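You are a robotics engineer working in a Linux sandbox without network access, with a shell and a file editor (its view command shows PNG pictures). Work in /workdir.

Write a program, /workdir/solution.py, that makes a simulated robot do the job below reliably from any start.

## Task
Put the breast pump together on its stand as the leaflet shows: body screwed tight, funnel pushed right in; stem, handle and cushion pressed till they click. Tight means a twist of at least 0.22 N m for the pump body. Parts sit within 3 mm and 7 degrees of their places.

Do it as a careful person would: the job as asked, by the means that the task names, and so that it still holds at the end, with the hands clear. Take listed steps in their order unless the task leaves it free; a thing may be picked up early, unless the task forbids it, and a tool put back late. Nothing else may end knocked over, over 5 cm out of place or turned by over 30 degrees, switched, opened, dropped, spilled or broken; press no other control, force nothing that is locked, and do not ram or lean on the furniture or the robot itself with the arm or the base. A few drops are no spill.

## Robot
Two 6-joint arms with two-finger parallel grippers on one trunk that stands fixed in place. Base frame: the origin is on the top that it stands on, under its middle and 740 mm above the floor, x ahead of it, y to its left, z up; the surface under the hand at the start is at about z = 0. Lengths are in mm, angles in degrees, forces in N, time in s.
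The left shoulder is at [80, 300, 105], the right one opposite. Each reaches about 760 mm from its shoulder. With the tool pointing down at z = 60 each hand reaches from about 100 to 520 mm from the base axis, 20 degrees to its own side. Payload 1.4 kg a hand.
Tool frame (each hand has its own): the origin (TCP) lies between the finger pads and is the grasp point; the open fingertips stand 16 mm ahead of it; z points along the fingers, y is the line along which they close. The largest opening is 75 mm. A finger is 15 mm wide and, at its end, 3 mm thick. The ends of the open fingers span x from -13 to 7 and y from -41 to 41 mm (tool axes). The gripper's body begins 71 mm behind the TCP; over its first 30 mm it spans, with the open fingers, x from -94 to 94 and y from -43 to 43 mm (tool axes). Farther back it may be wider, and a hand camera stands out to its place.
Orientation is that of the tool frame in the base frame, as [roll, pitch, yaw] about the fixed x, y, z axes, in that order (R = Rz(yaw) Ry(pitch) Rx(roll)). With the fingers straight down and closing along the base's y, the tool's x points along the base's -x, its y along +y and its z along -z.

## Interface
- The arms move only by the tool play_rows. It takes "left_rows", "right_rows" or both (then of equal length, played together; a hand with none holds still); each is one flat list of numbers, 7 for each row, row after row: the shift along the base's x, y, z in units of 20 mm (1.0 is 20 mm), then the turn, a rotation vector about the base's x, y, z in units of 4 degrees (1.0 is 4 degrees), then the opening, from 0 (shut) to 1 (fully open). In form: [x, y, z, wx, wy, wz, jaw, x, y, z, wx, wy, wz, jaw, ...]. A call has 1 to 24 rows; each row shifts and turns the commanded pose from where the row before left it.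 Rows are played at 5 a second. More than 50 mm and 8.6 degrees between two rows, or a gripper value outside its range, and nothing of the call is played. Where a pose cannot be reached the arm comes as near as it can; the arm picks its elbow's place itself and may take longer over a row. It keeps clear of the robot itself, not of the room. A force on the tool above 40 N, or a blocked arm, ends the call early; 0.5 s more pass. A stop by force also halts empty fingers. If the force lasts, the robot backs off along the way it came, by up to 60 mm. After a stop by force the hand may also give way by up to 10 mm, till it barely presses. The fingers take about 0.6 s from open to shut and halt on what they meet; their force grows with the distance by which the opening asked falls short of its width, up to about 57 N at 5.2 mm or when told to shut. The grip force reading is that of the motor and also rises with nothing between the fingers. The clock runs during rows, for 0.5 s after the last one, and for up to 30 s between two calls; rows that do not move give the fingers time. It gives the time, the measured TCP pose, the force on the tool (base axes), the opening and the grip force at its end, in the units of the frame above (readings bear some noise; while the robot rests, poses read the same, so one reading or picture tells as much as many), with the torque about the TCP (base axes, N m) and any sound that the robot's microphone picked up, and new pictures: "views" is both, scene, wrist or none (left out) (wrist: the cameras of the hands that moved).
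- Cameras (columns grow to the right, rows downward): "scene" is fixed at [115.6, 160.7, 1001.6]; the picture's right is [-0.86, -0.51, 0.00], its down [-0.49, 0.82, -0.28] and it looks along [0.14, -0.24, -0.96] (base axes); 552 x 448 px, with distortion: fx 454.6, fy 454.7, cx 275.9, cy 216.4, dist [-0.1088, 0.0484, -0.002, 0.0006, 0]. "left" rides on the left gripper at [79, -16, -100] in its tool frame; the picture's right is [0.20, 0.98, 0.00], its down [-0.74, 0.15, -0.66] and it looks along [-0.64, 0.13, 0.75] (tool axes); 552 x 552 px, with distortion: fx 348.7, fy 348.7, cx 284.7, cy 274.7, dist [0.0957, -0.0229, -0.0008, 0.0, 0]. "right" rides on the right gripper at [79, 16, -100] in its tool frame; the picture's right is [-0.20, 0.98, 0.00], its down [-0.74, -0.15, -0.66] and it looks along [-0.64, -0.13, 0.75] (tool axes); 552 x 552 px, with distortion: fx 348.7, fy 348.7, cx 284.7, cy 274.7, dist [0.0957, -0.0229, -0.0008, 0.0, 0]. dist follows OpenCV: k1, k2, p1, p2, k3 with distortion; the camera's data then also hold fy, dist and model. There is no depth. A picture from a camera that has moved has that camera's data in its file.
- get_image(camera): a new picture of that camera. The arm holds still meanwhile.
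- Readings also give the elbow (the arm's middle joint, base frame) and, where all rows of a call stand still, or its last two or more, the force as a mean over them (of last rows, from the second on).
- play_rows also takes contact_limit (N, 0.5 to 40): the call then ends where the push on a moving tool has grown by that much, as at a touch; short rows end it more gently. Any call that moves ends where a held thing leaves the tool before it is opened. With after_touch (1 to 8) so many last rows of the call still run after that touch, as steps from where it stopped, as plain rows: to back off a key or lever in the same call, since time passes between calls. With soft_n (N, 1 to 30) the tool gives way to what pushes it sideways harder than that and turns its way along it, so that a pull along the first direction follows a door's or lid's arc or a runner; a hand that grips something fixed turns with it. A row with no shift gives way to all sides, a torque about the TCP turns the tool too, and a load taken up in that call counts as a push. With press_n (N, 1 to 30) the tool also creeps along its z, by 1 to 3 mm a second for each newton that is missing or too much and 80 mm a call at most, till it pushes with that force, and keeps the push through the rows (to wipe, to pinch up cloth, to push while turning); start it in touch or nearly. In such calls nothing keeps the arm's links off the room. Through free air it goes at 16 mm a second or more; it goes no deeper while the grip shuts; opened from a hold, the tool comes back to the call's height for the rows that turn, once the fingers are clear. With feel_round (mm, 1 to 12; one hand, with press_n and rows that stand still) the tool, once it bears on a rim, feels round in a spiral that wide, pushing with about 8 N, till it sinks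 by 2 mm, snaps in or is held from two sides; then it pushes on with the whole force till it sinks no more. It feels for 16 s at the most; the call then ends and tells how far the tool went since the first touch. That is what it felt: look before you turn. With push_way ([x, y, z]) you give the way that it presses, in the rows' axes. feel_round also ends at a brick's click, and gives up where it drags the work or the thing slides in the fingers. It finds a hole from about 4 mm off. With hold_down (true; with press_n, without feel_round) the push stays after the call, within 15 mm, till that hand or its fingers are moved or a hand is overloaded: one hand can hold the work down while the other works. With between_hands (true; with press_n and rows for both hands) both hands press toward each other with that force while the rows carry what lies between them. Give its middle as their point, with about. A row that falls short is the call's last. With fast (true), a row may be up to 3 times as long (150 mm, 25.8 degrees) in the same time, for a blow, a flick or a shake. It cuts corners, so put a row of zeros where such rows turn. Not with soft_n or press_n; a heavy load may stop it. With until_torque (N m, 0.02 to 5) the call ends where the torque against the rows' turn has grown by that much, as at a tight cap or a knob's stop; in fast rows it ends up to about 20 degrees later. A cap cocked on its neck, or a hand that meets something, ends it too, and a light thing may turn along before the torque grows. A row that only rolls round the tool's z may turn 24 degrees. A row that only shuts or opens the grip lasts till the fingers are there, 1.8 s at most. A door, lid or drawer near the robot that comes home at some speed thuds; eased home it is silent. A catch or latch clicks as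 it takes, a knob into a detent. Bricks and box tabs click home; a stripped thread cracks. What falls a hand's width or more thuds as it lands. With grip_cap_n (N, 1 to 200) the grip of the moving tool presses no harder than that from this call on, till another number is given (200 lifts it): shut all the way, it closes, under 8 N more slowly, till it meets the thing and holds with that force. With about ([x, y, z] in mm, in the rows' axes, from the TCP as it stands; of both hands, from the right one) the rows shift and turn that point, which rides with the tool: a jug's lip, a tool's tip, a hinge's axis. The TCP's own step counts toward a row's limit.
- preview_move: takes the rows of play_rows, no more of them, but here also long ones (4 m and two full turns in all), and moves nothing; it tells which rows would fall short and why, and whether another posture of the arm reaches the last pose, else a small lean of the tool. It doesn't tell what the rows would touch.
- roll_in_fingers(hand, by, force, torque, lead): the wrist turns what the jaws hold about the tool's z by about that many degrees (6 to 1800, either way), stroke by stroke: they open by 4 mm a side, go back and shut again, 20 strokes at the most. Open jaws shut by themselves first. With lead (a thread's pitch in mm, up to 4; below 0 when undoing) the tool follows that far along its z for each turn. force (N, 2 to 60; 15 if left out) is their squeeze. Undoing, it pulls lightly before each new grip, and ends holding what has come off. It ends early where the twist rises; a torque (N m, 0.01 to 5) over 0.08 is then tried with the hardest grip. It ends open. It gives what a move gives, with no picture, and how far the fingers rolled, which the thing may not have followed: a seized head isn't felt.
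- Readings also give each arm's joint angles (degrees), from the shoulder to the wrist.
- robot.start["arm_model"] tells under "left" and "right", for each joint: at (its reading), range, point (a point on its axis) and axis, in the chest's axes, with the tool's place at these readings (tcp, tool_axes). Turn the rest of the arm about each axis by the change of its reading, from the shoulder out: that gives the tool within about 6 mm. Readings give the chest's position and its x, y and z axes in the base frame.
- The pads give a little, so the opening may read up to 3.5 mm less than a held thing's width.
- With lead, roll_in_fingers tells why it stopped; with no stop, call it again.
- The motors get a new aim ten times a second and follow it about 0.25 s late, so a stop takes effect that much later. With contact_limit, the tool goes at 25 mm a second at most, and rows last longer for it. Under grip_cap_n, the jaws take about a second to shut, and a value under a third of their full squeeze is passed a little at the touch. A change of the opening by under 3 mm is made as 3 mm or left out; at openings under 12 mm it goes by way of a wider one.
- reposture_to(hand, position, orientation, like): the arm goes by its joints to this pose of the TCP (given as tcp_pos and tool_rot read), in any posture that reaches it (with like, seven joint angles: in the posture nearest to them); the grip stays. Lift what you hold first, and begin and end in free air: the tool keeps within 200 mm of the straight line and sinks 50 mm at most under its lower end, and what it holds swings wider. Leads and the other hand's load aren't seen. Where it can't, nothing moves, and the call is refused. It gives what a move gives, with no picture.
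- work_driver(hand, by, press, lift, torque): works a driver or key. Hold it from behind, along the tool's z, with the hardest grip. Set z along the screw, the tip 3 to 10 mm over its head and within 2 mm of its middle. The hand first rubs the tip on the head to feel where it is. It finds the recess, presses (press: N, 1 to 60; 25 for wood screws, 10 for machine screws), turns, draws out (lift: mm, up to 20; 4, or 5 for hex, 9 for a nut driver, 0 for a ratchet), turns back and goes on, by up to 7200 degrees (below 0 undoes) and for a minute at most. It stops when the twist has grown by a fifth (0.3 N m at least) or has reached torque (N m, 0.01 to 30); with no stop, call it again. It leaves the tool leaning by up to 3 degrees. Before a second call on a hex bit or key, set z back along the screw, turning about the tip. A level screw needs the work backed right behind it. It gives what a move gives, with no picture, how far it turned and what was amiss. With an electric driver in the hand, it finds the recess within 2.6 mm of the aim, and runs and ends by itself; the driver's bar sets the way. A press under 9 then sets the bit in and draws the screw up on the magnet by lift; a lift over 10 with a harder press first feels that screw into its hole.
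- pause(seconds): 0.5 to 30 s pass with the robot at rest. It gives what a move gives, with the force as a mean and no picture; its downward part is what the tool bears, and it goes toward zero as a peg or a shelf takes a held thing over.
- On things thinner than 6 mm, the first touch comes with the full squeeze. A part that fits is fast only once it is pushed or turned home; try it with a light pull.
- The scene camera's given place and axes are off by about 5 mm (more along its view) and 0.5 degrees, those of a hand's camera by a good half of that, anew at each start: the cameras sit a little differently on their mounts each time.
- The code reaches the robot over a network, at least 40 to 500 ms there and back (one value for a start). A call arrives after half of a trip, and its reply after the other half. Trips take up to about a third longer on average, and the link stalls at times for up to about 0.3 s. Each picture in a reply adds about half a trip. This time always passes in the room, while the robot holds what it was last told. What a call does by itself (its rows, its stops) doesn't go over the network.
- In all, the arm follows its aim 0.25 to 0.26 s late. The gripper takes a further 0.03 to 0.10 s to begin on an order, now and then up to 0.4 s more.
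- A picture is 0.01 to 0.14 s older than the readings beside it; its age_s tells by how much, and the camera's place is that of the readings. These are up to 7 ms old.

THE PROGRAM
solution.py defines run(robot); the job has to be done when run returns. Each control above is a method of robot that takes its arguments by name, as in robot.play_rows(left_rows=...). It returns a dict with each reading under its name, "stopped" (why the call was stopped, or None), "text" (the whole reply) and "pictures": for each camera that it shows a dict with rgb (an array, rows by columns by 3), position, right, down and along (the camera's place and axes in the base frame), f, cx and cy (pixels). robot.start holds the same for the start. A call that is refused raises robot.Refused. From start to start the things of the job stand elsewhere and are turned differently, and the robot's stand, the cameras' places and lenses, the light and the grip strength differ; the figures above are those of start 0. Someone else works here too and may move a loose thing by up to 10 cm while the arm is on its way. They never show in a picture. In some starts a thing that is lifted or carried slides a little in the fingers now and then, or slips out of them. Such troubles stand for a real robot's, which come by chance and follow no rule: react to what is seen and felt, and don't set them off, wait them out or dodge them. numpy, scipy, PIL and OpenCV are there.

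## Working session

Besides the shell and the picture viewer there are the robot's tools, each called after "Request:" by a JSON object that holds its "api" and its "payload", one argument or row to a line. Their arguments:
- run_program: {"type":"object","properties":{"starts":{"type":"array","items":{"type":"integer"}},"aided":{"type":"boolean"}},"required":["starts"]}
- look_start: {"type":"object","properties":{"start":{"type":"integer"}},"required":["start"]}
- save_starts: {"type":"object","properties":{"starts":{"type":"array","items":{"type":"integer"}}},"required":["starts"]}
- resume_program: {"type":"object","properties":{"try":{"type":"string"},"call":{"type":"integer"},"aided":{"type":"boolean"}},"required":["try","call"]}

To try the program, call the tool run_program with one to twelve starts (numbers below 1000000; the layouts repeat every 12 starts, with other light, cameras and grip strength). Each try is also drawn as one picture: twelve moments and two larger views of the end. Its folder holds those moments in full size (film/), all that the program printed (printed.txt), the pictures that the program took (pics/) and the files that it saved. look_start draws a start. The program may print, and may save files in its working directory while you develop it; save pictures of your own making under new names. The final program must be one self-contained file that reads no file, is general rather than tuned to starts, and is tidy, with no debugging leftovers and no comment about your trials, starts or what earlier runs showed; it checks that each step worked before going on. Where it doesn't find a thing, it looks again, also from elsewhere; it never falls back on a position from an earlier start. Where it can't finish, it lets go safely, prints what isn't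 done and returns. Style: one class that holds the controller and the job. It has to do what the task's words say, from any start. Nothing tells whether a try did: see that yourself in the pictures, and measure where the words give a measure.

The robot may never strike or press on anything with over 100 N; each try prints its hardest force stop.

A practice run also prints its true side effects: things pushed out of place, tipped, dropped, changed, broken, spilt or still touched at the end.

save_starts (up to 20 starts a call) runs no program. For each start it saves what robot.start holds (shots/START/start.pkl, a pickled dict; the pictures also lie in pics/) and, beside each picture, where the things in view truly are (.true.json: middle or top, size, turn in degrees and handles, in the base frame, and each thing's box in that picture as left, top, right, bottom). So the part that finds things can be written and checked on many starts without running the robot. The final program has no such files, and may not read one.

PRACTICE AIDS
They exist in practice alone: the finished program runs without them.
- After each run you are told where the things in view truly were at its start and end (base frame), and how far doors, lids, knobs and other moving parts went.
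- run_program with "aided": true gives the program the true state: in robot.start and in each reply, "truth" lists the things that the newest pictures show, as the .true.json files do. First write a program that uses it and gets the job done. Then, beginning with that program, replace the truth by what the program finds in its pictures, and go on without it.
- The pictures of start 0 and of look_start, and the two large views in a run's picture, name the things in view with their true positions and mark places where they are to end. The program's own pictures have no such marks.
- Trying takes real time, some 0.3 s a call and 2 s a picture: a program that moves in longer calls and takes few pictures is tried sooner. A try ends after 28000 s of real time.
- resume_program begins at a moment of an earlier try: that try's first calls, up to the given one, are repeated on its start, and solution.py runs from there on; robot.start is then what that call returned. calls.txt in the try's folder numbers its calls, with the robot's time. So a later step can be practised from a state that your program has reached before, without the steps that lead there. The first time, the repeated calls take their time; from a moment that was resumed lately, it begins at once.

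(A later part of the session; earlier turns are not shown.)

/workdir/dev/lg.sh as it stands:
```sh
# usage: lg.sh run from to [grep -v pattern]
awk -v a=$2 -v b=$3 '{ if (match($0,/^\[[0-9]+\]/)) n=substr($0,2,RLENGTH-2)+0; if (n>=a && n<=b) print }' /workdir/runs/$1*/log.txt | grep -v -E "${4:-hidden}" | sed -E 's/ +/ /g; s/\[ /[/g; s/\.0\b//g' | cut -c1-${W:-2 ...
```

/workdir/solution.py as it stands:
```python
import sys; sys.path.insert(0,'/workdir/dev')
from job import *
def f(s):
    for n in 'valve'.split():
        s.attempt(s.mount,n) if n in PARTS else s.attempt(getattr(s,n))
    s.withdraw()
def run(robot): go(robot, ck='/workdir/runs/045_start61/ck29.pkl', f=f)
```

Request:
{"api": "resume_program", "payload": {
  "try": "045_start61",
  "call": 29,
  "aided": true
}}

```text
start 61: the program ran to its end; ended at 154 s after 59 calls; force stops 0; side effects: none; picture: runs/051_start61/film.png
truly, at the start (base frame, mm): pump stand middle [341.0, -38.0, 12.0], turned 69.0 degrees; milk collecting bottle middle [404.0, 177.0, 52.0], turned -92.0 degrees; duckbill valve middle [335.0, 228.0, 23.0], turned 166.0 degrees; pump diaphragm middle [244.0, -186.0, 15.0], turned 170.0 degrees; pump funnel middle [356.0, -290.0, 39.0], turned -91.0 degrees; pump body middle [397.0, 283.0, 51.0], turned -92.0 degrees; pull stem middle [278.0, -345.0, 21.0], turned -91.0 degrees; pump handle middle [417.0, -363.0, 56.0], turned -91.0 degrees; funnel cushion middle [341.0, -391.0, 19.0], turned -91.0 degrees; blue drying tray middle [350.0, -341.0, 53.0], turned -91.0 degrees; grey drying tray middle [351.0, 238.0, 16.0], turned -92.0 degrees; folded blue t-shirt middle [594.0, 344.0, 30.0], turned 91.0 degrees; folded grey t-shirt middle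 [598.0, 351.0, 10.0], turned 89.0 degrees; yellow whale t-shirt middle [604.0, -447.0, 33.0], its own corners (two of the hem, then the upper outer ends) [[692.0, -412.0, 13.0], [610.0, -407.0, 2.0], [527.0, -379.0, 4.0], [639.0, -539.0, 1.0]], the middle of its top edge [523.0, -485.0, 6.0], 21% lying open; breast pump leaflet middle [616.0, -56.0, 133.0], turned -93.0 degrees
truly, at the end (base frame, mm): pump stand middle [341.0, -38.0, 12.0], turned 69.0 degrees; milk collecting bottle middle [340.0, -38.0, 53.0], turned -140.0 degrees; duckbill valve middle [341.0, -38.0, 96.0], turned -148.0 degrees; pump diaphragm middle [244.0, -186.0, 15.0], turned 170.0 degrees; pump funnel middle [356.0, -290.0, 39.0], turned -91.0 degrees; pump body middle [397.0, 283.0, 51.0], turned -92.0 degrees; pull stem middle [278.0, -345.0, 21.0], turned -91.0 degrees; pump handle middle [417.0, -363.0, 56.0], turned -91.0 degrees; funnel cushion middle [341.0, -391.0, 19.0], turned -91.0 degrees; blue drying tray middle [350.0, -341.0, 53.0], turned -91.0 degrees; grey drying tray middle [351.0, 238.0, 16.0], turned -92.0 degrees; folded blue t-shirt middle [594.0, 344.0, 30.0], turned 91.0 degrees; folded grey t-shirt middle [598.0, 351.0, 10.0], turned 89.0 degrees; yellow whale t-shirt middle [604.0, -447.0, 33.0], its own corners (two of the hem, then the upper outer ends) [[692.0, -412.0, 13.0], [610.0, -407.0, 2.0], [527.0, -379.0, 4.0], [639.0, -539.0, 1.0]], the middle of its top edge [523.0, -485.0, 6.0], 21% lying open
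trouble: the valve is not where it was
```

```bash
cd /workdir; W=200 sh dev/lg.sh 051_start61 36 300 "hidden|(stand|tray|bottle) q0" | head -70
```

```text
[36] find scene grey tray 0.56/0.32
[36] FOUND grey tray scene 0.55 [350.1 237.8 -0. ] true [351, 238, 16] z[0, 31] t0 y-92 err [-0.9 -0.2 -0.5] t0.1 y-92
[36] find scene valve 0.55/0.28
[36] FOUND valve scene 0.55 [270. 303.9 33.9] true [281, 298, 21] z[-8, 51] t132 y-152 err [0.8 -0.9 0.5] t132.4 y150
[38] find left valve 0.54/0.08
[38] FOUND valve left 0.54 [268.8 306.5 33.6] true [281, 298, 21] z[-8, 51] t132 y-152 err [-1.6 0.3 -0.2] t133.7 y121
[38] GRASP valve left cost 8.6 lean 140 
[40] left valve q0.68 s0.94 sur1 [-2.4 0.8 0.2 0.5 -0.3 2.5] d169 r2.7 e[-1.6 0.3 -0.2] t132
[43] left valve q0.65 s0.95 sur0 [-0.4 0.2 0.3 0.2 -0.1 0.8] d144 r0.8 e[-0.6 0.1 -1.5] t132
[46] gap 24.6
[48] left valve q0.70 s0.88 sur3 [-2.3 -2.5 0.9 1.2 -1. 0.6] d142 r0.6 e[0.7 -0.1 -1.9] t132
[50] left valve q0.58 s0.88 sur1 [-1.1 -0.2 -0.2 -0.1 -0.2 -0. ] d143 r-0 e[-2.5 1.6 -2.8] t99
[57] find left valve 0.44/0.11
[57] FOUND valve left 0.44 [268.9 262.2 5.9] true [273, 279, 15] z[-11, 41] t59 y-9 err [-1.6 -0.3 -1.2] t64.7 y90
[57] GRASP valve left cost 2 lean 28 
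[59] left valve q0.62 s0.96 sur12 [-3.2 -3.4 -0.3 -2.6 -0. -1. ] d186 r-2.8 e[-1.6 -0.3 -1.2] t59
[62] left valve q0.64 s0.95 sur7 [-2. -2.9 1.1 0.7 -0.8 -0.2] d156 r-0.3 e[-1.4 -0.2 0.7] t59
[65] gap 11.2
[67] left valve q0.55 s0.78 sur1 [-0.7 -2. 2. 0.9 -0.5 0.8] d152 r-0.3 e[-0.2 -0.6 1.1] t59
[70] left valve q0.56 s0.79 sur1 [0.6 0. 1.7 -0.9 0.2 0.6] d152 r-1.1 e[3.9 0.1 -0.9] t1
[72] right valve q0.59 s0.84 sur1 [-0.1 -0.6 0.3 -1.2 -0.4 1. ] d210 r-0.2 e[4.2 0.2 -0.7] t1
[75] left valve q0.57 s0.78 sur1 [0.5 0.2 1.3 -0.3 0.2 0.1] d150 r-0.2 e[2.6 0.7 -0.2] t1
[76] right valve q0.61 s0.87 sur0 [0.2 -0.4 0.2 -0. -0.2 0.2] d211 r-0.2 e[2.7 0.8 -0.2] t1
[80] left valve q0.56 s0.78 sur1 [0.4 0.3 1.1 -0.1 0.1 -0.1] d150 r0 e[2. 0.3 0.3] t1
[81] right valve q0.51 s0.88 sur0 [-0.2 -0.4 0.4 0.2 -0.2 -0.1] d211 r-0.1 e[2. 0.3 0.3] t1
[81] in valve 16 [0.4 16.4 0.1] F [0.9 -1.2 1.3] gap 11.2
[82] in valve 0 [0.7 0.1 0.3] F [1.5 -2.2 1. ] gap 11.2
[85] left valve q0.78 s0.71 sur1 [0.1 0.8 -0. 0.7 0.2 -1.4] d167 r1.8 e[2. -0.2 0. ] t0
[85] PLACE valve [True] [1. -0.6 0.4] true [341, -38, 96] z[77, 114] t0 y-148 err [2.2 -0.3 -0.7] t0.8 y-45
[86] TRUE stand [341, -38, 12] t0 y69 | bottle [340, -38, 53] t0 y-140 | valve [341, -38, 96] t0 y-148 |
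[86] CHECKPOINT mount valve cpu 17
```

```bash
cd /workdir; ls; wc -l src/*.py dev/pump.py; cat dev/full.py; cat dev/build.sh; cat dev/res.sh; cat dev/sum.sh
```

```text
dev
pics
runs
shots
solution.py
src
start0
   233 src/a_geometry.py
   153 src/b_shapes.py
   143 src/c_things.py
   206 src/d_pictures.py
   422 src/e_core.py
   174 src/f_search.py
   624 src/g_job.py
  1955 dev/pump.py
  3910 total
import sys; sys.path.insert(0,'/workdir/dev')
from job import *
def run(robot): go(robot)
cd /workdir/src && cat [a-z]_*.py > /workdir/dev/pump.py
# res.sh RUN CK step...   writes a stub that goes on from a checkpoint
R=$1; K=$2; shift; shift
cat > /workdir/solution.py <<X
import sys; sys.path.insert(0,'/workdir/dev')
from job import *
def f(s):
    for n in '$*'.split():
        s.attempt(s.mount,n) if n in PARTS else s.attempt(getattr(s,n))
    s.withdraw()
def run(robot): go(robot, ck='/workdir/runs/$R/ck$K.pkl', f=f)
X
# sum.sh RUN: short account of each try of a batch
for d in /workdir/runs/$1_*; do echo "== $(basename $d) $(grep CHECKPOINT $d/log.txt | tail -1)"; grep -E "TROUBLE|Traceback|Error|  ! " $d/log.txt | grep -v "heard: snap" | sed -E "s/\('([a-z_]+)', [0-9]+\)/\1/g" | cut -c1-${W:-170}; grep -B1 -E "heard: snap" $d/log.txt | grep -v -E "snap|^--" | awk '{printf "%s ", $2}'; grep -o "twist.*" $d/log.txt | tr '\n' ' '; echo; done
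```

```bash
cd /workdir; cat src/g_job.py
```

```text
    # ------------------------------------------------------------ gripping

    def viewpoint(self, hand, point, reach, apart_from=None):
        """A free tool pose from which the hand's camera sees a point from about this far, below the fingers."""
        bearing = heading(point - SHOULDER[hand])
        swing, tilt, far = (g.ravel() for g in np.meshgrid(np.arange(-75, 76, 15), np.arange(0, 71, 10), (1, 1.2, 1.5)))
        sight = unit(np.array([0, -0.36, 1]))
        T = shift(point) @ aimed(bearing + swing, tilt) @ shift(-apply(camera_mount(hand), np.outer(far * reach, sight)))
        q = self.solve(hand, T)
        cost = np.abs(swing) / 90 + np.abs(tilt - 25) / 40 + 3 * far
        eyes = apply(T, camera_mount(hand)[:3, 3])
        if apart_from is not None:
            cost += np.abs(angle_between(eyes - point, apart_from - point) - 90) / 25
        centres, radii = self.balls(OTHER[hand], self.arms[OTHER[hand]].q, self.arms[OTHER[hand]].gap)
        cost += 2 * hidden_by_balls(np.c_[centres, radii + 5][radii > 5], point, eyes).any(1)
        cost += 2 * hidden(self.solids([n for n in self.things() if distance(self.solids([n]), point[None])[0] > 25]), point, eyes)
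        fine = np.flatnonzero(leeway(q) > 4)
        fine = fine[self.clearance(hand, q[fine], FULL_GAP, laden=True) > 20] if len(fine) else fine
        return T[fine[cost[fine].argmin()]] if len(fine) else None

    def middle(self, name):
        return apply(self.where(name), SKINS[name].mean(0))

    def nearest_hand(self, point):
        return min(SIDE, key=lambda hand: norm(SHOULDER[hand] - point))

    def nearest_tool(self, point):
        return min(SIDE, key=lambda hand: norm(self.where(hand)[:3, 3] - point))

    def go_to_see(self, hand, point, reach, apart_from=None):
        """Takes a hand's camera to where it sees a point; tells whether there is such a place."""
        T, arm = self.viewpoint(hand, point, reach, apart_from), self.arms[hand]
        if T is not None:
            arm.opening = arm.opening if arm.held else FULL_GAP
            self.travel(hand, T)
        return T is not None

    def inspect(self, hand, *names, reach=200):
        """Measures these things from where a hand's camera sees the last of them."""
        return self.look(hand, *names) if self.go_to_see(hand, self.middle(names[-1]), reach) else [None] * len(names)

    def rate_grips(self, hand, name, part_poses, grips, way_out, wanted=True, force=0 * UP, alone=True):
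        """Cost of holding a part at these poses with these grips, pushing with a force, and of the way out; inf if impossible."""
        tools = part_poses @ grips.pose
        shape, tools = tools.shape[:-2], tools.reshape(-1, 4, 4)
        opening = np.broadcast_to(grips.opening, shape).ravel()
        q = self.solve(hand, shift(np.multiply.outer((0, 0.5, 1), way_out[None])) @ tools)
        left = np.minimum(leeway(q).min(0), leeway(q[0] + joint_give(hand, q[0], force)))
        cost = np.where((left > 3) & np.broadcast_to(wanted, shape).ravel(), 3 / np.maximum(left, 1), np.inf)
        for gap in np.unique(opening):
            k = np.flatnonzero(np.isfinite(cost) & (opening == gap))
            if len(k):
                room = self.clearance(hand, q[:, k].reshape(-1, 6), gap, [name], alone=alone).reshape(3, -1).min(0)
                cost[k] += np.where(room > 0.5, 1.5 / np.maximum(room, 0.5), np.inf)
        for T in self.shunned:
            alike = angle_between(tools[:, :3, :3].swapaxes(1, 2), T[:3, :3].T).max(1) < 25
            cost += 4 * (alike & (norm(tools[:, :3, 3] - T[:3, 3], axis=1) < 30))
        return (cost + np.nan_to_num(np.abs(q[0, :, 4] - 90) / 90 + np.abs(q[0, :, 5]) / 200)).reshape(shape)

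    def cheapest(self, hand, grips, cost):
        k = np.unravel_index(cost.argmin(), cost.shape)
        return Record(cost=cost[k], hand=hand, pose=grips.pose[k], width=grips.width[k[0], 0], opening=grips.opening[k[0], 0])

    def seat(self, name):
        return self.where(PARTS[name].on) @ PARTS[name].seat

    def way_off(self, name):
        """The direction in which a part comes away from where it is."""
        return self.seat(name)[:3, 2] if name == 'funnel' and self.nodes[name].parent == 'body' else UP

    def rate_taking(self, hand, name):
        grips, way_out = GRIPS[name], self.way_off(name) * (PARTS[name].lift + 15)
        return grips.cost + self.rate_grips(hand, name, self.where(name), grips, way_out, np.isfinite(grips.cost))

    def rate_giving(self, hand, name, grips, spins=0, wanted=True):
        part, seat = PARTS[name], self.seat(name)
        force = -min(part.push, FIRM_PUSH) * seat[:3, 2]
        return self.rate_grips(hand, name, seat @ rz(spins), grips, seat[:3, 2] * (part.depth + 15), wanted, force)

    def choose_grip(self, name, taking=None):
        """The hand and grip that suit both taking a part up and putting it in its place."""
        options = []
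        for hand in SIDE:
            take = taking[hand] if taking else self.rate_taking(hand, name)
            wanted = np.isfinite(take) if PARTS[name].keyed else np.isfinite(take).any(1)[:, None]
            give = self.rate_giving(hand, name, GRIPS[name], wanted=wanted)
            options.append(self.cheapest(hand, GRIPS[name], take + (give if PARTS[name].keyed else give.min(1, keepdims=True))))
        return min(options, key=lambda option: option.cost)

    def grasp(self, name, grip, height):
        """Comes down on a thing from this height, watching it, and closes the fingers on it."""
        hand, arm, part = grip.hand, self.arms[grip.hand], PARTS[name]
        if not np.isfinite(grip.cost):
            raise Trouble(f'there is no way to grip the {name}')

        def tool(above):
            return shift(above * self.way_off(name)) @ self.where(name) @ grip.pose

        arm.opening = grip.opening
        self.travel(hand, tool(height))
        seen = self.look(hand, name)
        if seen == [False] and not (name in self.seated and any(self.look(hand, *self.lineage(name)[1:3]))):
            self.miss(name)
        self.settle(hand, tool(height), 1.5)
        self.move(hand, tool(3))
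        if not any(seen + self.look(hand, name)) and name not in self.seated:
            self.miss(name)
        self.settle(hand, tool(0), 0.6)
        self.set_opening(hand, 0, grip_cap_n=part.squeeze)
        if not (0.5 * grip.width if part.squeeze < 200 else grip.width - 4.5) < arm.gap < grip.width + 3:
            self.shunned.append(tool(0))
            self.unsettle(name)
            raise Trouble(f'the fingers missed the {name}')

    def take_up(self, name, grip):
        """Grips a part and lifts it clear."""
        part, hand, arm, way = PARTS[name], grip.hand, self.arms[grip.hand], self.way_off(name)
        self.rest(OTHER[hand], self.middle(name))
        self.grasp(name, grip, part.lift + 15)
        arm.held, arm.width, arm.source = name, grip.width, (self.nodes[name].parent, self.nodes[name].local, way)
        self.attach(name, hand)
        self.loosen(name, scatter((2, 3, 2, 0.7, 1.5, 0.7), grip.pose))
        self.centre_in_fingers(hand, name)
        self.move(hand, shift(way * (part.lift + 15)) @ self.where(hand), 3 if part.floppy else 8)
        self.check_held(hand)
        if part.floppy:
            self.unsettle(name)
        if self.look(hand, name) == [False]:
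            self.unsettle(name)

    def pick(self, name):
        """Takes a close look at a part and takes it up; gives the hand that holds it."""
        grip = self.choose_grip(name)
        hand = grip.hand if np.isfinite(grip.cost) else self.nearest_hand(self.middle(name))
        self.rest(OTHER[hand], self.middle(name))
        self.examine(hand, name)
        for _ in range(3):
            grip = self.choose_grip(name)
            if np.isfinite(grip.cost) or name != 'valve':
                break
            self.examine(self.lay_over(name), name)
        self.take_up(name, grip)
        return grip.hand

    def lay_over(self, name):
        """Pinches the fallen valve at its flange and lays it down so that its knob can be gripped; gives the hand."""
        T, options = self.where(name), []
        spot = apply(T, FLANGE[:3, 3])
        spot[2] = self.floor(spot)[1]
        level = np.abs((T @ PINCH.pose)[..., 2, 1]) < 0.08
        taking = {hand: self.rate_grips(hand, name, T, PINCH, 35 * UP, level) for hand in SIDE}
        for yaw, tilt in product(range(0, 360, 30), (62, 80, 98)):
            lying = attitude(name, rz(yaw) @ ry(tilt)).pose
            lying = shift(spot - apply(lying, FLANGE[:3, 3]) * (1, 1, 0)) @ lying
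            if tilt == 62:
                plan = self.imagined()
                plan.put(name, None, lying, ON_TRAY)
                later = plan.choose_grip(name).cost
            for hand, flip in product(SIDE, (0, 180)):
                poses = lying @ rz(flip - SPINS)
                cost = taking[hand] + later + tilt / 20
                cost += self.rate_grips(hand, name, poses, PINCH, 35 * UP, np.isfinite(cost))
                options.append((self.cheapest(hand, PINCH, cost), poses[cost.min(0).argmin()]))
        grip, lying = min(options, key=lambda option: option[0].cost)
        self.take_up(name, grip)
        self.arms[grip.hand].source = None, lying, UP
        self.put_back(grip.hand)
        return grip.hand

    def centre_in_fingers(self, hand, name):
        """Takes in that the closed fingers hold a round part with its axis midway between them."""
        G = self.relative(name, hand)[0]
        pad = inv(G) @ shift((0, 0, 8))
        axis = unit(G[:3, 2] * (1, 0, 1))
        straight = G @ to_pose(np.r_[G[:3, :3].T @ np.cross(G[:3, 2], axis) * np.degrees(1), 0, 0, 0])
        straight = shift((0, -apply(straight, UP * pad[2, 3])[1], 0)) @ straight
        frame = rise(pad[2, 3]) @ rz(heading(pad[:3, 1]) - 90)
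        self.observe(name, hand, straight, np.linalg.inv(scatter((1.5, 1e3, 1e3, 1e3, 0.4, 1e3), frame)))

    def let_go(self, hand, onto, way_out):
        """Opens the hand and draws it back; the part is then taken to rest on the given thing."""
        arm = self.arms[hand]
        name, arm.held = arm.held, None
        self.attach(name, onto)
        self.loosen(name, scatter((3, 3, 1, 3, 3, 3) if PARTS[name].floppy else (1.5, 1.5, 1, 0.7, 0.7, 1.5)))
        self.set_opening(hand, min(FULL_GAP, arm.width + 18))
        self.retreat(hand, way_out)
        if 'thud' in self.heard:
            self.lose(name)

    def put_back(self, hand):
        """Sets a held part down where it was taken from."""
        name, (parent, local, way) = self.arms[hand].held, self.arms[hand].source

        def tool(above):
            return shift(above * way) @ self.where(parent) @ local @ inv(self.relative(name, hand)[0])

        self.rest(OTHER[hand], tool(0)[:3, 3])
        self.travel(hand, tool(PARTS[name].lift + 15))
        self.look(hand, *filter(None, (parent, name)))
        self.settle(hand, tool(PARTS[name].lift))
        self.move(hand, tool(1), 3)
        self.heard = ''
        self.let_go(hand, parent, way * (PARTS[name].lift + 15))
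        self.met.add(name)

    # ------------------------------------------------------------ putting in

    def tool_for(self, hand, name, aim, height):
        """The tool's pose when the held part is this far short of its place, which aim turns and shifts."""
        return self.seat(name) @ aim @ rise(height) @ inv(self.relative(name, hand)[0])

    def offset(self, name):
        """How far a part is from its place: across, along its axis, and in tilt."""
        T = inv(self.seat(name)) @ self.where(name)
        middle = apply(T, UP * SKINS[name][:, 2].mean()) - UP * SKINS[name][:, 2].mean()
        return norm(middle[:2]), middle[2], angle_between(T[:3, 2], UP)

    def watch(self, cameras, name):
        """Measures a held part and what it goes on with these cameras."""
        names = dict.fromkeys(self.lineage(PARTS[name].on)[1::-1] + self.seated[-1:] + [name])
        seen = np.array([self.look(camera, *names) for camera in cameras], bool).any(0)
        return seen[:-1].any(), seen[-1]

    def peek(self, hand, name):
        """Looks from one side past the held part, which hides its place."""
        poses = rise(20) @ self.where(hand) @ shift([(0, -70, 0), (0, 70, 0)])
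        poses = poses[leeway(self.solve(hand, poses)) > 2]
        room = self.clearance(hand, self.solve(hand, poses), laden=True) if len(poses) else [0]
        if max(room) > ROOM:
            self.travel(hand, poses[np.argmax(room)])
            self.watch([hand], name)

    def insert(self, hand, name):
        """Brings the held part before its place, lines it up by both hands' cameras and slides it in; gives the aim."""
        part, helper = PARTS[name], OTHER[hand]
        spins = np.arange(0, 1 if part.keyed else 360, 5)
        held = Record(pose=inv(self.relative(name, hand)[0]), opening=min(FULL_GAP, self.arms[hand].width + 18))
        cost = self.rate_giving(hand, name, held, spins)
        if not np.isfinite(cost.min()):
            self.put_back(hand)
            raise Trouble(f'the {name} cannot be brought to its place in this grip')
        aim, cameras = rz(spins[cost.argmin()]), [hand]
        self.travel(hand, self.tool_for(hand, name, aim, part.depth + 15))
        self.check_held(hand)
        if not self.watch(cameras, name)[0]:
            self.peek(hand, name)
            self.travel(hand, self.tool_for(hand, name, aim, part.depth + 15))
        point = (2 * apply(self.seat(name), UP * (part.depth + 5)) + self.middle(part.on)) / 3
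        if self.go_to_see(helper, point, 215, self.where(hand + ' camera')[:3, 3]):
            self.watch([helper], name)
            cameras.append(helper)
        for nudge in NUDGES:
            self.move(hand, self.tool_for(hand, name, aim, part.depth + 6))
            self.settle(hand, self.tool_for(hand, name, aim, part.depth + 4))
            place_seen, part_seen = self.watch(cameras, name)
            if not place_seen:
                self.miss(part.on)
            if not part_seen:
                self.check_held(hand)
                self.unsettle(name)
                raise Trouble(f'the {name} does not show in the fingers')
            self.settle(hand, self.tool_for(hand, name, aim @ nudge, part.depth + 2))
            if self.slide_in(hand, name, aim @ nudge, cameras):
                return aim
        raise Trouble(f'the {name} does not go in')

    def slide_in(self, hand, name, aim, cameras):
        """Tells whether the part went in; it backs out again where it did not."""
        part, start = PARTS[name], self.where(hand)
        height = part.depth + 2
        for goal in [part.depth - 8] * (part.depth - part.short > 15) + [part.short]:
            done = self.follow(hand, self.tool_for(hand, name, aim, np.linspace(height, goal, int((height - goal) / 2) + 2)[1:]))
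            self.check_held(hand)
            if height > part.depth:
                self.jostle()
< truncated lines 277-326 >
...ay[2] > -0.9 and not self.holder:
            self.grasp('handle', self.choose_hold(OTHER[hand], way), 30)
            self.holder = OTHER[hand]
        if ahead > 1:
            self.move(hand, shift(ahead * way) @ self.where(hand), 2)
        poses = {h: self.where(h) for h in (hand, self.holder) if h}
        self.press(hand, poses[hand], way, [force for force in FORCES if force <= push])
        self.ease_off(poses if push >= FIRM_PUSH else {h: self.where(h) for h in poses})
        self.jostle()

    def draw_back(self, hand, way, opening=FULL_GAP):
        self.set_opening(hand, opening, grip_cap_n=200)
        self.retreat(hand, way)

    def rate_hold(self, hand, T):
        """The cost of the other hand's hold while this one pushes into the port at T."""
        plan = self.imagined()
        plan.arms[hand].q = self.solve(hand, T)
        return plan.choose_hold(OTHER[hand], -self.seat('funnel')[:3, 2]).cost

    def choose_poke(self):
        seat, options = self.seat('cushion'), []
        for hand in [OTHER[self.holder]] if self.holder else SIDE:
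            cost = self.rate_grips(hand, 'cushion', seat, POKE, 25 * seat[:3, 2], force=-FIRM_PUSH * seat[:3, 2], alone=not self.holder)
            options.append(self.cheapest(hand, POKE, cost + POKE.cost))
            if np.isfinite(cost.min()) and not self.holder:
                options[-1].cost += self.rate_hold(hand, seat @ options[-1].pose)
        return min(options, key=lambda option: option.cost)

    def poke(self, name):
        """Presses the cushion home with the fingertips inside it."""
        axis, grip = self.seat(name)[:3, 2], self.choose_poke()
        if not np.isfinite(grip.cost):
            raise Trouble(f'the {name} cannot be pressed')
        hand = grip.hand
        if not self.holder:
            self.rest(OTHER[hand])
        self.nodes[name].local = PARTS[name].seat
        self.set_opening(hand, grip.opening, grip_cap_n=200)
        self.travel(hand, self.seat(name) @ rise(25) @ grip.pose)
        self.look(hand, PARTS[name].on, name)
        self.settle(hand, self.seat(name) @ rise(18) @ grip.pose, 0.8)
        self.press_home(hand, name, max(FORCES), 13)
        self.draw_back(hand, 32 * axis, grip.opening - 8)
        self.nodes[name].local = PARTS[name].seat
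        if 'thud' in self.heard:
            self.lose(name)

    # ------------------------------------------------------------ screwing

    def imagined(self):
        """A copy of the estimate to plan with."""
        plan = copy(self)
        plan.nodes, plan.arms, plan.cov = deepcopy(self.nodes), deepcopy(self.arms), self.cov.copy()
        return plan

    def best_stroke(self, hand, wanted, force, alone=True):
        """The grip on the body from which a hand can turn it best by the wanted angle, and how far."""
        grips, way = GRIPS['body'], int(np.sign(wanted))
        cost = self.rate_grips(hand, 'body', self.where('body'), grips, UP * 20, force=-force * UP, alone=alone)
        reach = np.cumprod([np.roll(np.isfinite(cost), -way * k, 1) for k in range(20)], 0).sum(0) * 10 - 10
        reach = np.minimum(reach, abs(wanted))
        halfway = np.take_along_axis(cost, (np.arange(len(SPINS)) + way * (reach // 20).astype(int)) % len(SPINS), 1)
        cost += grips.cost + halfway + (abs(wanted) - reach) / 7 + norm(self.where(hand)[:3, 3] - self.middle('body')) / 100
        cost[reach < min(abs(wanted), TWIST)] = np.inf
        grip = self.cheapest(hand, grips, cost)
        grip.angle = way * reach.flat[cost.argmin()]
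        return grip

    def stroke(self, wanted, force=0):
        """Turns the body once by up to the wanted angle, bearing down on it; gives the angle."""
        grip = min((self.best_stroke(hand, wanted, force) for hand in SIDE), key=lambda option: option.cost)
        hand = grip.hand
        self.rest(OTHER[hand])
        self.grasp('body', grip, 20)
        T = self.where(hand)
        poses = spun(T, np.linspace(0, grip.angle, int(abs(grip.angle) // 5) + 2), self.where('body'))
        if force:
            self.play({hand: [self.bearing(hand, T, -UP, force)] * 2})
        self.play({hand: [self.bearing(hand, rise(-0.2 * force) @ P, -UP, force) for P in poses]})
        if force:
            self.ease_off({hand: poses[-1]})
        return self.end_stroke(hand, T)

    def end_stroke(self, hand, T):
        """Takes in how far the hand has turned the body since it was at T, and lets go; gives that angle."""
        node, turned = self.nodes['body'], to_vector(self.where(hand) @ inv(T))[2]
        node.local = node.local @ rz(turned) @ rise(max(min(turned / 120, 0), min(-self.offset('body')[1], 0)))
        self.loosen('body', scatter((0.3, 0.3, 4, 0.2, 0.2, 0.7)))
        self.jostle(2)
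        self.draw_back(hand, 20 * UP)
        return turned

    def choose_twist(self):
        """The grips for holding the bottle with one hand and twisting the body with the other."""
        pairs = []
        for holder in SIDE:
            plan, cost = self.imagined(), SIDE_HOLD.cost
            for _ in range(2):
                cost = cost + plan.rate_grips(holder, 'bottle', self.where('bottle'), SIDE_HOLD, 12 * UP, np.isfinite(cost)) / 2
                plan.nodes['body'].local = plan.nodes['body'].local @ rz(-TWIST)
            plan = self.imagined()
            for _ in range(12):
                hold = self.cheapest(holder, SIDE_HOLD, cost)
                if np.isfinite(hold.cost):
                    cost[:, cost.min(0).argmin()] = np.inf
                    plan.arms[holder].q, plan.arms[holder].gap = self.solve(holder, self.where('bottle') @ hold.pose), hold.width
                    pairs.append((hold, plan.best_stroke(OTHER[holder], -TWIST, 0, alone=False)))
        return min(pairs, key=lambda pair: pair[0].cost + pair[1].cost, default=(hold, hold))

    def tighten(self):
        """Twists the body while the other hand holds the bottle; tells whether it has become tight."""
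        hold, grip = self.choose_twist()
        if not np.isfinite(hold.cost + grip.cost):
            return False
        hand, arm, holder = grip.hand, self.arms[grip.hand], self.arms[hold.hand]
        self.rest(hand)
        self.grasp('bottle', hold, 12)
        self.grasp('body', grip, 20)
        T, axis, before = self.where(hand), self.where('body'), arm.torque[2] - holder.torque[2]
        for angle in np.arange(1, TWIST, 1.0):
            self.follow(hand, [spun(T, -angle, axis)])
            twist = (arm.torque[2] - holder.torque[2] - before) / 2
            if twist > TIGHT:
                break
        self.end_stroke(hand, T)
        self.draw_back(hold.hand, 12 * UP)
        return twist > TIGHT

    def screw(self):
        """Runs the body down its thread, then tightens it."""
        for _ in range(20):
            down = self.screwed > THREAD
            if down and self.tighten():
                return self.straighten()
            self.screwed -= self.stroke(-70 if down else -150, SCREW_PUSH)
        raise Trouble('the body does not get tight')

    def straighten(self):
        """Looks at the pump, and stands it upright where the bottle leans in the stand."""
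        for _ in range(3):
            hand = self.nearest_hand(self.middle('body'))
            self.rest(OTHER[hand])
            self.jostle()
            if not any(self.inspect(hand, 'body', 'stand', 'bottle', reach=260)):
                self.miss('bottle')
            if self.offset('bottle')[2] < 2:
                return
            name = 'handle' if 'handle' in self.seated else 'body'
            grips = GRIPS[name]
            grip = min((self.cheapest(h, grips, self.rate_taking(h, name)) for h in SIDE), key=lambda option: option.cost)
            self.rest(OTHER[grip.hand])
            self.grasp(name, grip, 30)
            bottle = self.nodes['bottle']
            upright = PARTS['bottle'].seat @ rz(heading(bottle.local[:3, 0]))
            T = self.where('stand') @ upright @ inv(self.where('bottle')) @ self.where(grip.hand)
            self.move(grip.hand, T, 3)
            self.heard = ''
            self.press(grip.hand, T, -UP, [6])
            self.ease_off({grip.hand: T})
            bottle.local = upright
            self.draw_back(grip.hand, 30 * UP)
        raise Trouble('the bottle leans in the stand')

    def rate_turn(self, angle, taking):
        """What the steps that are left would cost with the body turned by this angle."""
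        plan, cost = self.imagined(), abs(angle) / 400
        plan.nodes['body'].local = plan.nodes['body'].local @ rz(angle)
        for name in ('handle', 'funnel', 'cushion'):
            grip = plan.choose_grip(name, taking[name])
            cost += grip.cost
            if not np.isfinite(cost):
                return cost
            plan.nodes[name].parent, plan.nodes[name].local = PARTS[name].on, PARTS[name].seat
            if name == 'funnel':
                spin = SPINS[plan.rate_giving(grip.hand, name, grip, SPINS).argmin()]
                cost += plan.rate_hold(grip.hand, plan.seat(name) @ rz(spin) @ grip.pose)
        return cost + plan.choose_poke().cost

    def turn_pump(self):
        """Turns the pump in its stand so that one hand can push into the port while the other holds against it."""
        taking = {name: {hand: self.rate_taking(hand, name) for hand in SIDE} for name in ('handle', 'funnel', 'cushion')}
        hand = min(SIDE, key=lambda h: taking['funnel'][h].min())
        goals = heading(self.middle('body') - SHOULDER[hand]) + np.arange(-70, 71, 10)
        costs = np.array([self.rate_turn(wrap(goal - heading(self.where('body')[:3, 0])), taking) for goal in goals])
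        if not np.isfinite(costs.min()):
            raise Trouble('no turn of the pump lets the hands reach the port')
        goal = goals[np.convolve(np.pad(costs.clip(max=costs.min() + 8), 1, 'edge'), (1, 2, 1), 'valid').argmin()]
        for _ in range(6):
            angle = wrap(goal - heading(self.where('body')[:3, 0]))
            if abs(angle) < 5:
                return self.straighten()
            self.stroke(angle)
            self.look(self.nearest_tool(self.middle('body')), 'body')
        raise Trouble('the pump does not turn')

    # ------------------------------------------------------------ the leaflet's steps

    def put_in(self, name):
        """Takes a part, puts it in its place, presses it as hard as its grip allows, and lets go."""
        part = PARTS[name]
        hand = self.nodes[name].parent if self.nodes[name].parent in SIDE else self.pick(name)
        self.heard = ''
        self.insert(hand, name)
        if part.push:
            self.press_home(hand, name, part.push, part.short - 1.5)
        self.let_go(hand, part.on, self.seat(name)[:3, 2] * (part.lift + 10))

    def shows_in_place(self, name):
        """Tells whether a part shows in its place; looks from elsewhere in case of doubt."""
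        part, hand, sightings = PARTS[name], self.nearest_tool(self.middle(name)), []
        slack = 4 if part.snaps else 2 if part.short else 0
        self.loosen(name, scatter((1.5, 1.5, 0, 0.7, 0.7, 1.5)))
        for look in (partial(self.look, hand), partial(self.inspect, hand), partial(self.inspect, OTHER[hand])):
            sightings.append(look(part.on, name)[1])
            across, along, tilt = self.offset(name)
            if sightings[-1] and across < 3.5 + slack and along < 3 + slack + part.proud and tilt < 7 + slack:
                return True
            self.unsettle(name)
        if False in sightings and not any(sightings) and not self.clicked:
            self.lose(name)
        return False

    def is_home(self, name):
        """Tells whether a part has clicked if it should, and else whether it shows in its place."""
        part, there = PARTS[name], self.shows_in_place(name)
        home = self.clicked if part.snaps else there
        if home:
            seat = part.seat @ rise(part.proud)
            spin = rz(heading((inv(seat) @ self.nodes[name].local)[:3, 0]))
            self.observe(name, part.on, seat @ spin, np.diag([1, 1, 0, 3, 3, 2]))
        return home

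    def mount(self, name):
        """Gets a part home; one that an earlier attempt has left at its place is looked at first."""
        part = PARTS[name]
        there = self.nodes[name].parent == part.on
        if not (there and self.is_home(name)):
            self.heard = ''
            if not (there and part.floppy):
                self.put_in(name)
            if part.floppy and not self.clicked:
                self.poke(name)
            if self.holder:
                self.draw_back(self.holder, 30 * UP)
                self.holder = None
            if not self.is_home(name):
                raise Trouble(f'the {name} is not home')
        self.seated.append(name)
        self.clicked = False

    def withdraw(self):
        """Frees the hands of all but a part that is well held, draws them back from what is near, and folds the arms up."""
        self.holder = None
        for hand, arm in self.arms.items():
            if not arm.held and arm.gap > arm.opening + 2:
                self.set_opening(hand, FULL_GAP, grip_cap_n=200)
            T = self.where(hand)
            ways = shift(35 * unit(np.r_[UP - np.multiply.outer((0, 1, 3), T[:3, 2]), [-T[:3, 2]]])) @ T
            ways = ways[leeway(self.solve(hand, ways)) > 1]
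            if len(ways) and self.clearance(hand, arm.q[None], laden=True)[0] < 15:
                self.move(hand, ways[self.clearance(hand, self.solve(hand, ways), laden=True).argmax()], 6)
        for hand in sorted(SIDE, key=lambda h: bool(self.arms[h].held)):
            with suppress(Trouble):
                self.rest(hand)

    def attempt(self, step, *arguments):
        """Does a step, starting it over where it goes wrong."""
        for failures in range(TRIES):
            try:
                if failures:
                    self.withdraw()
                self.glance()
                return step(*arguments)
            except Trouble:
                if failures == TRIES - 1:
                    raise

    def run(self):
        steps = [(f'{name} in place', self.mount, name) for name in PARTS] + [('pump upright', self.straighten)]
        steps[3:3] = [('body tight', self.screw), ('port turned to the hands', self.turn_pump)]
        try:
            for hand in SIDE:
                self.calibrate_mount(hand, self.robot.start['pictures'][hand])
            while steps:
                self.attempt(*steps[0][1:])
                steps.pop(0)
        except (Trouble, self.robot.Refused) as trouble:
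            print(f'Stopped, since {trouble}. Not done:', ', '.join(step[0] for step in steps))
        for hand in SIDE:
            with suppress(Trouble, self.robot.Refused):
                self.withdraw()
                if self.arms[hand].held:
                    self.put_back(hand)
                    self.rest(hand)


def run(robot):
    PumpJob(robot).run()
```

```bash
cd /workdir; sh dev/build.sh; cp dev/full.py solution.py; time python3 dev/fake.py 0 1 2>&1 | tail -30 | cut -c1-200; cat dev/job.py | head -120
```

```text
0 calls 426 pics 101 rows 1895 cpu 14 ['straighten']
1 calls 428 pics 101 rows 1933 cpu 14 ['straighten']
from harness import *
def caller(k=2): return sys._getframe(k)
CUR=[]
def _tinit(t,msg):
    Exception.__init__(t,msg)
    if CUR: CUR[0].say('TROUBLE',msg,[(f.name,f.lineno) for f in traceback.extract_stack() if f.filename.endswith('pump.py')][2:]); print('trouble:',msg)
Trouble.__init__=_tinit
class Job(Dev):
    def __init__(s,*a):
        s.table_colours=defaultdict(list); super().__init__(*a); s.clicked=s.clicked is True; CUR[:]=[s]
    def play(s,paths,**o):
        r=super().play(paths,**o); f=caller(); v=f.f_locals
        if f.f_code.co_name=='press':
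            h,T,holder=v['hand'],v['T'],v['holder']; a=s.arms[h]
            s.say(f"F{v['force']}",a.force,'off',(s.where(h)-T)[:3,3],'gap',a.gap,*(['| H',s.arms[holder].force,(s.where(holder)-v['held_at'])[:3,3]] if holder else []))
        return r
    def end_stroke(s,hand,T):
        v=caller().f_locals; r=super().end_stroke(hand,T)
        s.say('STROKE',hand,round(r),*([f"twist {v['twist']:.2f} at",v['angle']] if 'twist' in v else [])); return r
    def offset(s,name):
        r=super().offset(name); f=caller(); v=f.f_locals
        if f.f_code.co_name=='slide_in': s.say('in',name,v['goal'],np.array(r),'F',s.arms[v['hand']].force,'gap',s.arms[v['hand']].gap)
        if f.f_code.co_name in('shows_in_place','straighten','check_pump'): s.say('PLACE',name,v.get('sightings',''),np.array(r),s.tr(name))
        return r
    def attempt(s,step,*a):
        super().attempt(step,*a); label=' '.join([step.__name__,*a]); s.show(); s.done=getattr(s,'done',[])+[label]; s.ck(label)
    def show(s,*names):
        if 'truth' not in s.robot.start: return
        s.call('get_image',camera='scene')
        s.say('   TRUE',*[f"{n} {t['centre']} t{t['tilt']} y{t['yaw']:.0f} |" for n in names or ['stand']+s.seated for t in [truth_of(s.last,n)] if t])
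    def grasp(s,name,grip,height):
        s.say('GRASP',name,grip.hand,f'cost {grip.cost:.1f} lean {angle_between(grip.pose[:3,2],-UP):.0f}',getattr(grip,'angle',''))
        try: super().grasp(name,grip,height)
        finally: s.say('   gap',s.arms[grip.hand].gap)
    def candidates(s,view,name):
        for fits in super().candidates(view,name):
            t=truth_of(s.last,name); cam=s.where(view.camera); m=np.array([f.merit for f in fits])
            if len(fits) and not t: s.say('  find',view.camera[:5],name,f'unlisted {m.max():.2f}')
            elif len(fits):
                e=np.array([norm(apply(cam@f.pose,MID[name])[:2]-t['centre'][:2]) for f in fits]); ok=e<(60 if name in('leaflet',*TRAYS) else 40)
                s.say('  find',view.camera[:5],name,f"{m[ok].max(initial=0):.2f}/{m[~ok].max(initial=0):.2f}")
            yield fits
    def accept(s,view,name,fit):
        super().accept(view,name,fit)
        if fit.merit>0 and not getattr(s,'plan',0): s.say('FOUND',name,view.camera[:5],f'{fit.merit:.2f}',s.where(name)[:3,3],s.tr(name))
    def imagined(s):
        p=super().imagined(); p.plan=1; return p
    def search(s,view):
        super().search(view); im=view.rgb.copy()
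        for k in s.things():
            for p in outline(view,SHAPES[k],s.relative(k,view.camera)[0],s.cover(view,k)).pixels.round().astype(int): im[p[1],p[0]]=(255,0,0)
        cv2.imwrite(f'fits/{s.n:03d}_search.png',im[...,::-1])
def go(robot,ck=None,f=None,cls=Job):
    s=cls(robot,ck)
    try: f(s) if f else s.run()
    except (Exception,KeyboardInterrupt) as e: s.say(traceback.format_exc()); print('EXC',repr(e))
    s.dump()
real	0m19.089s
user	0m28.991s
sys	0m0.576s
```

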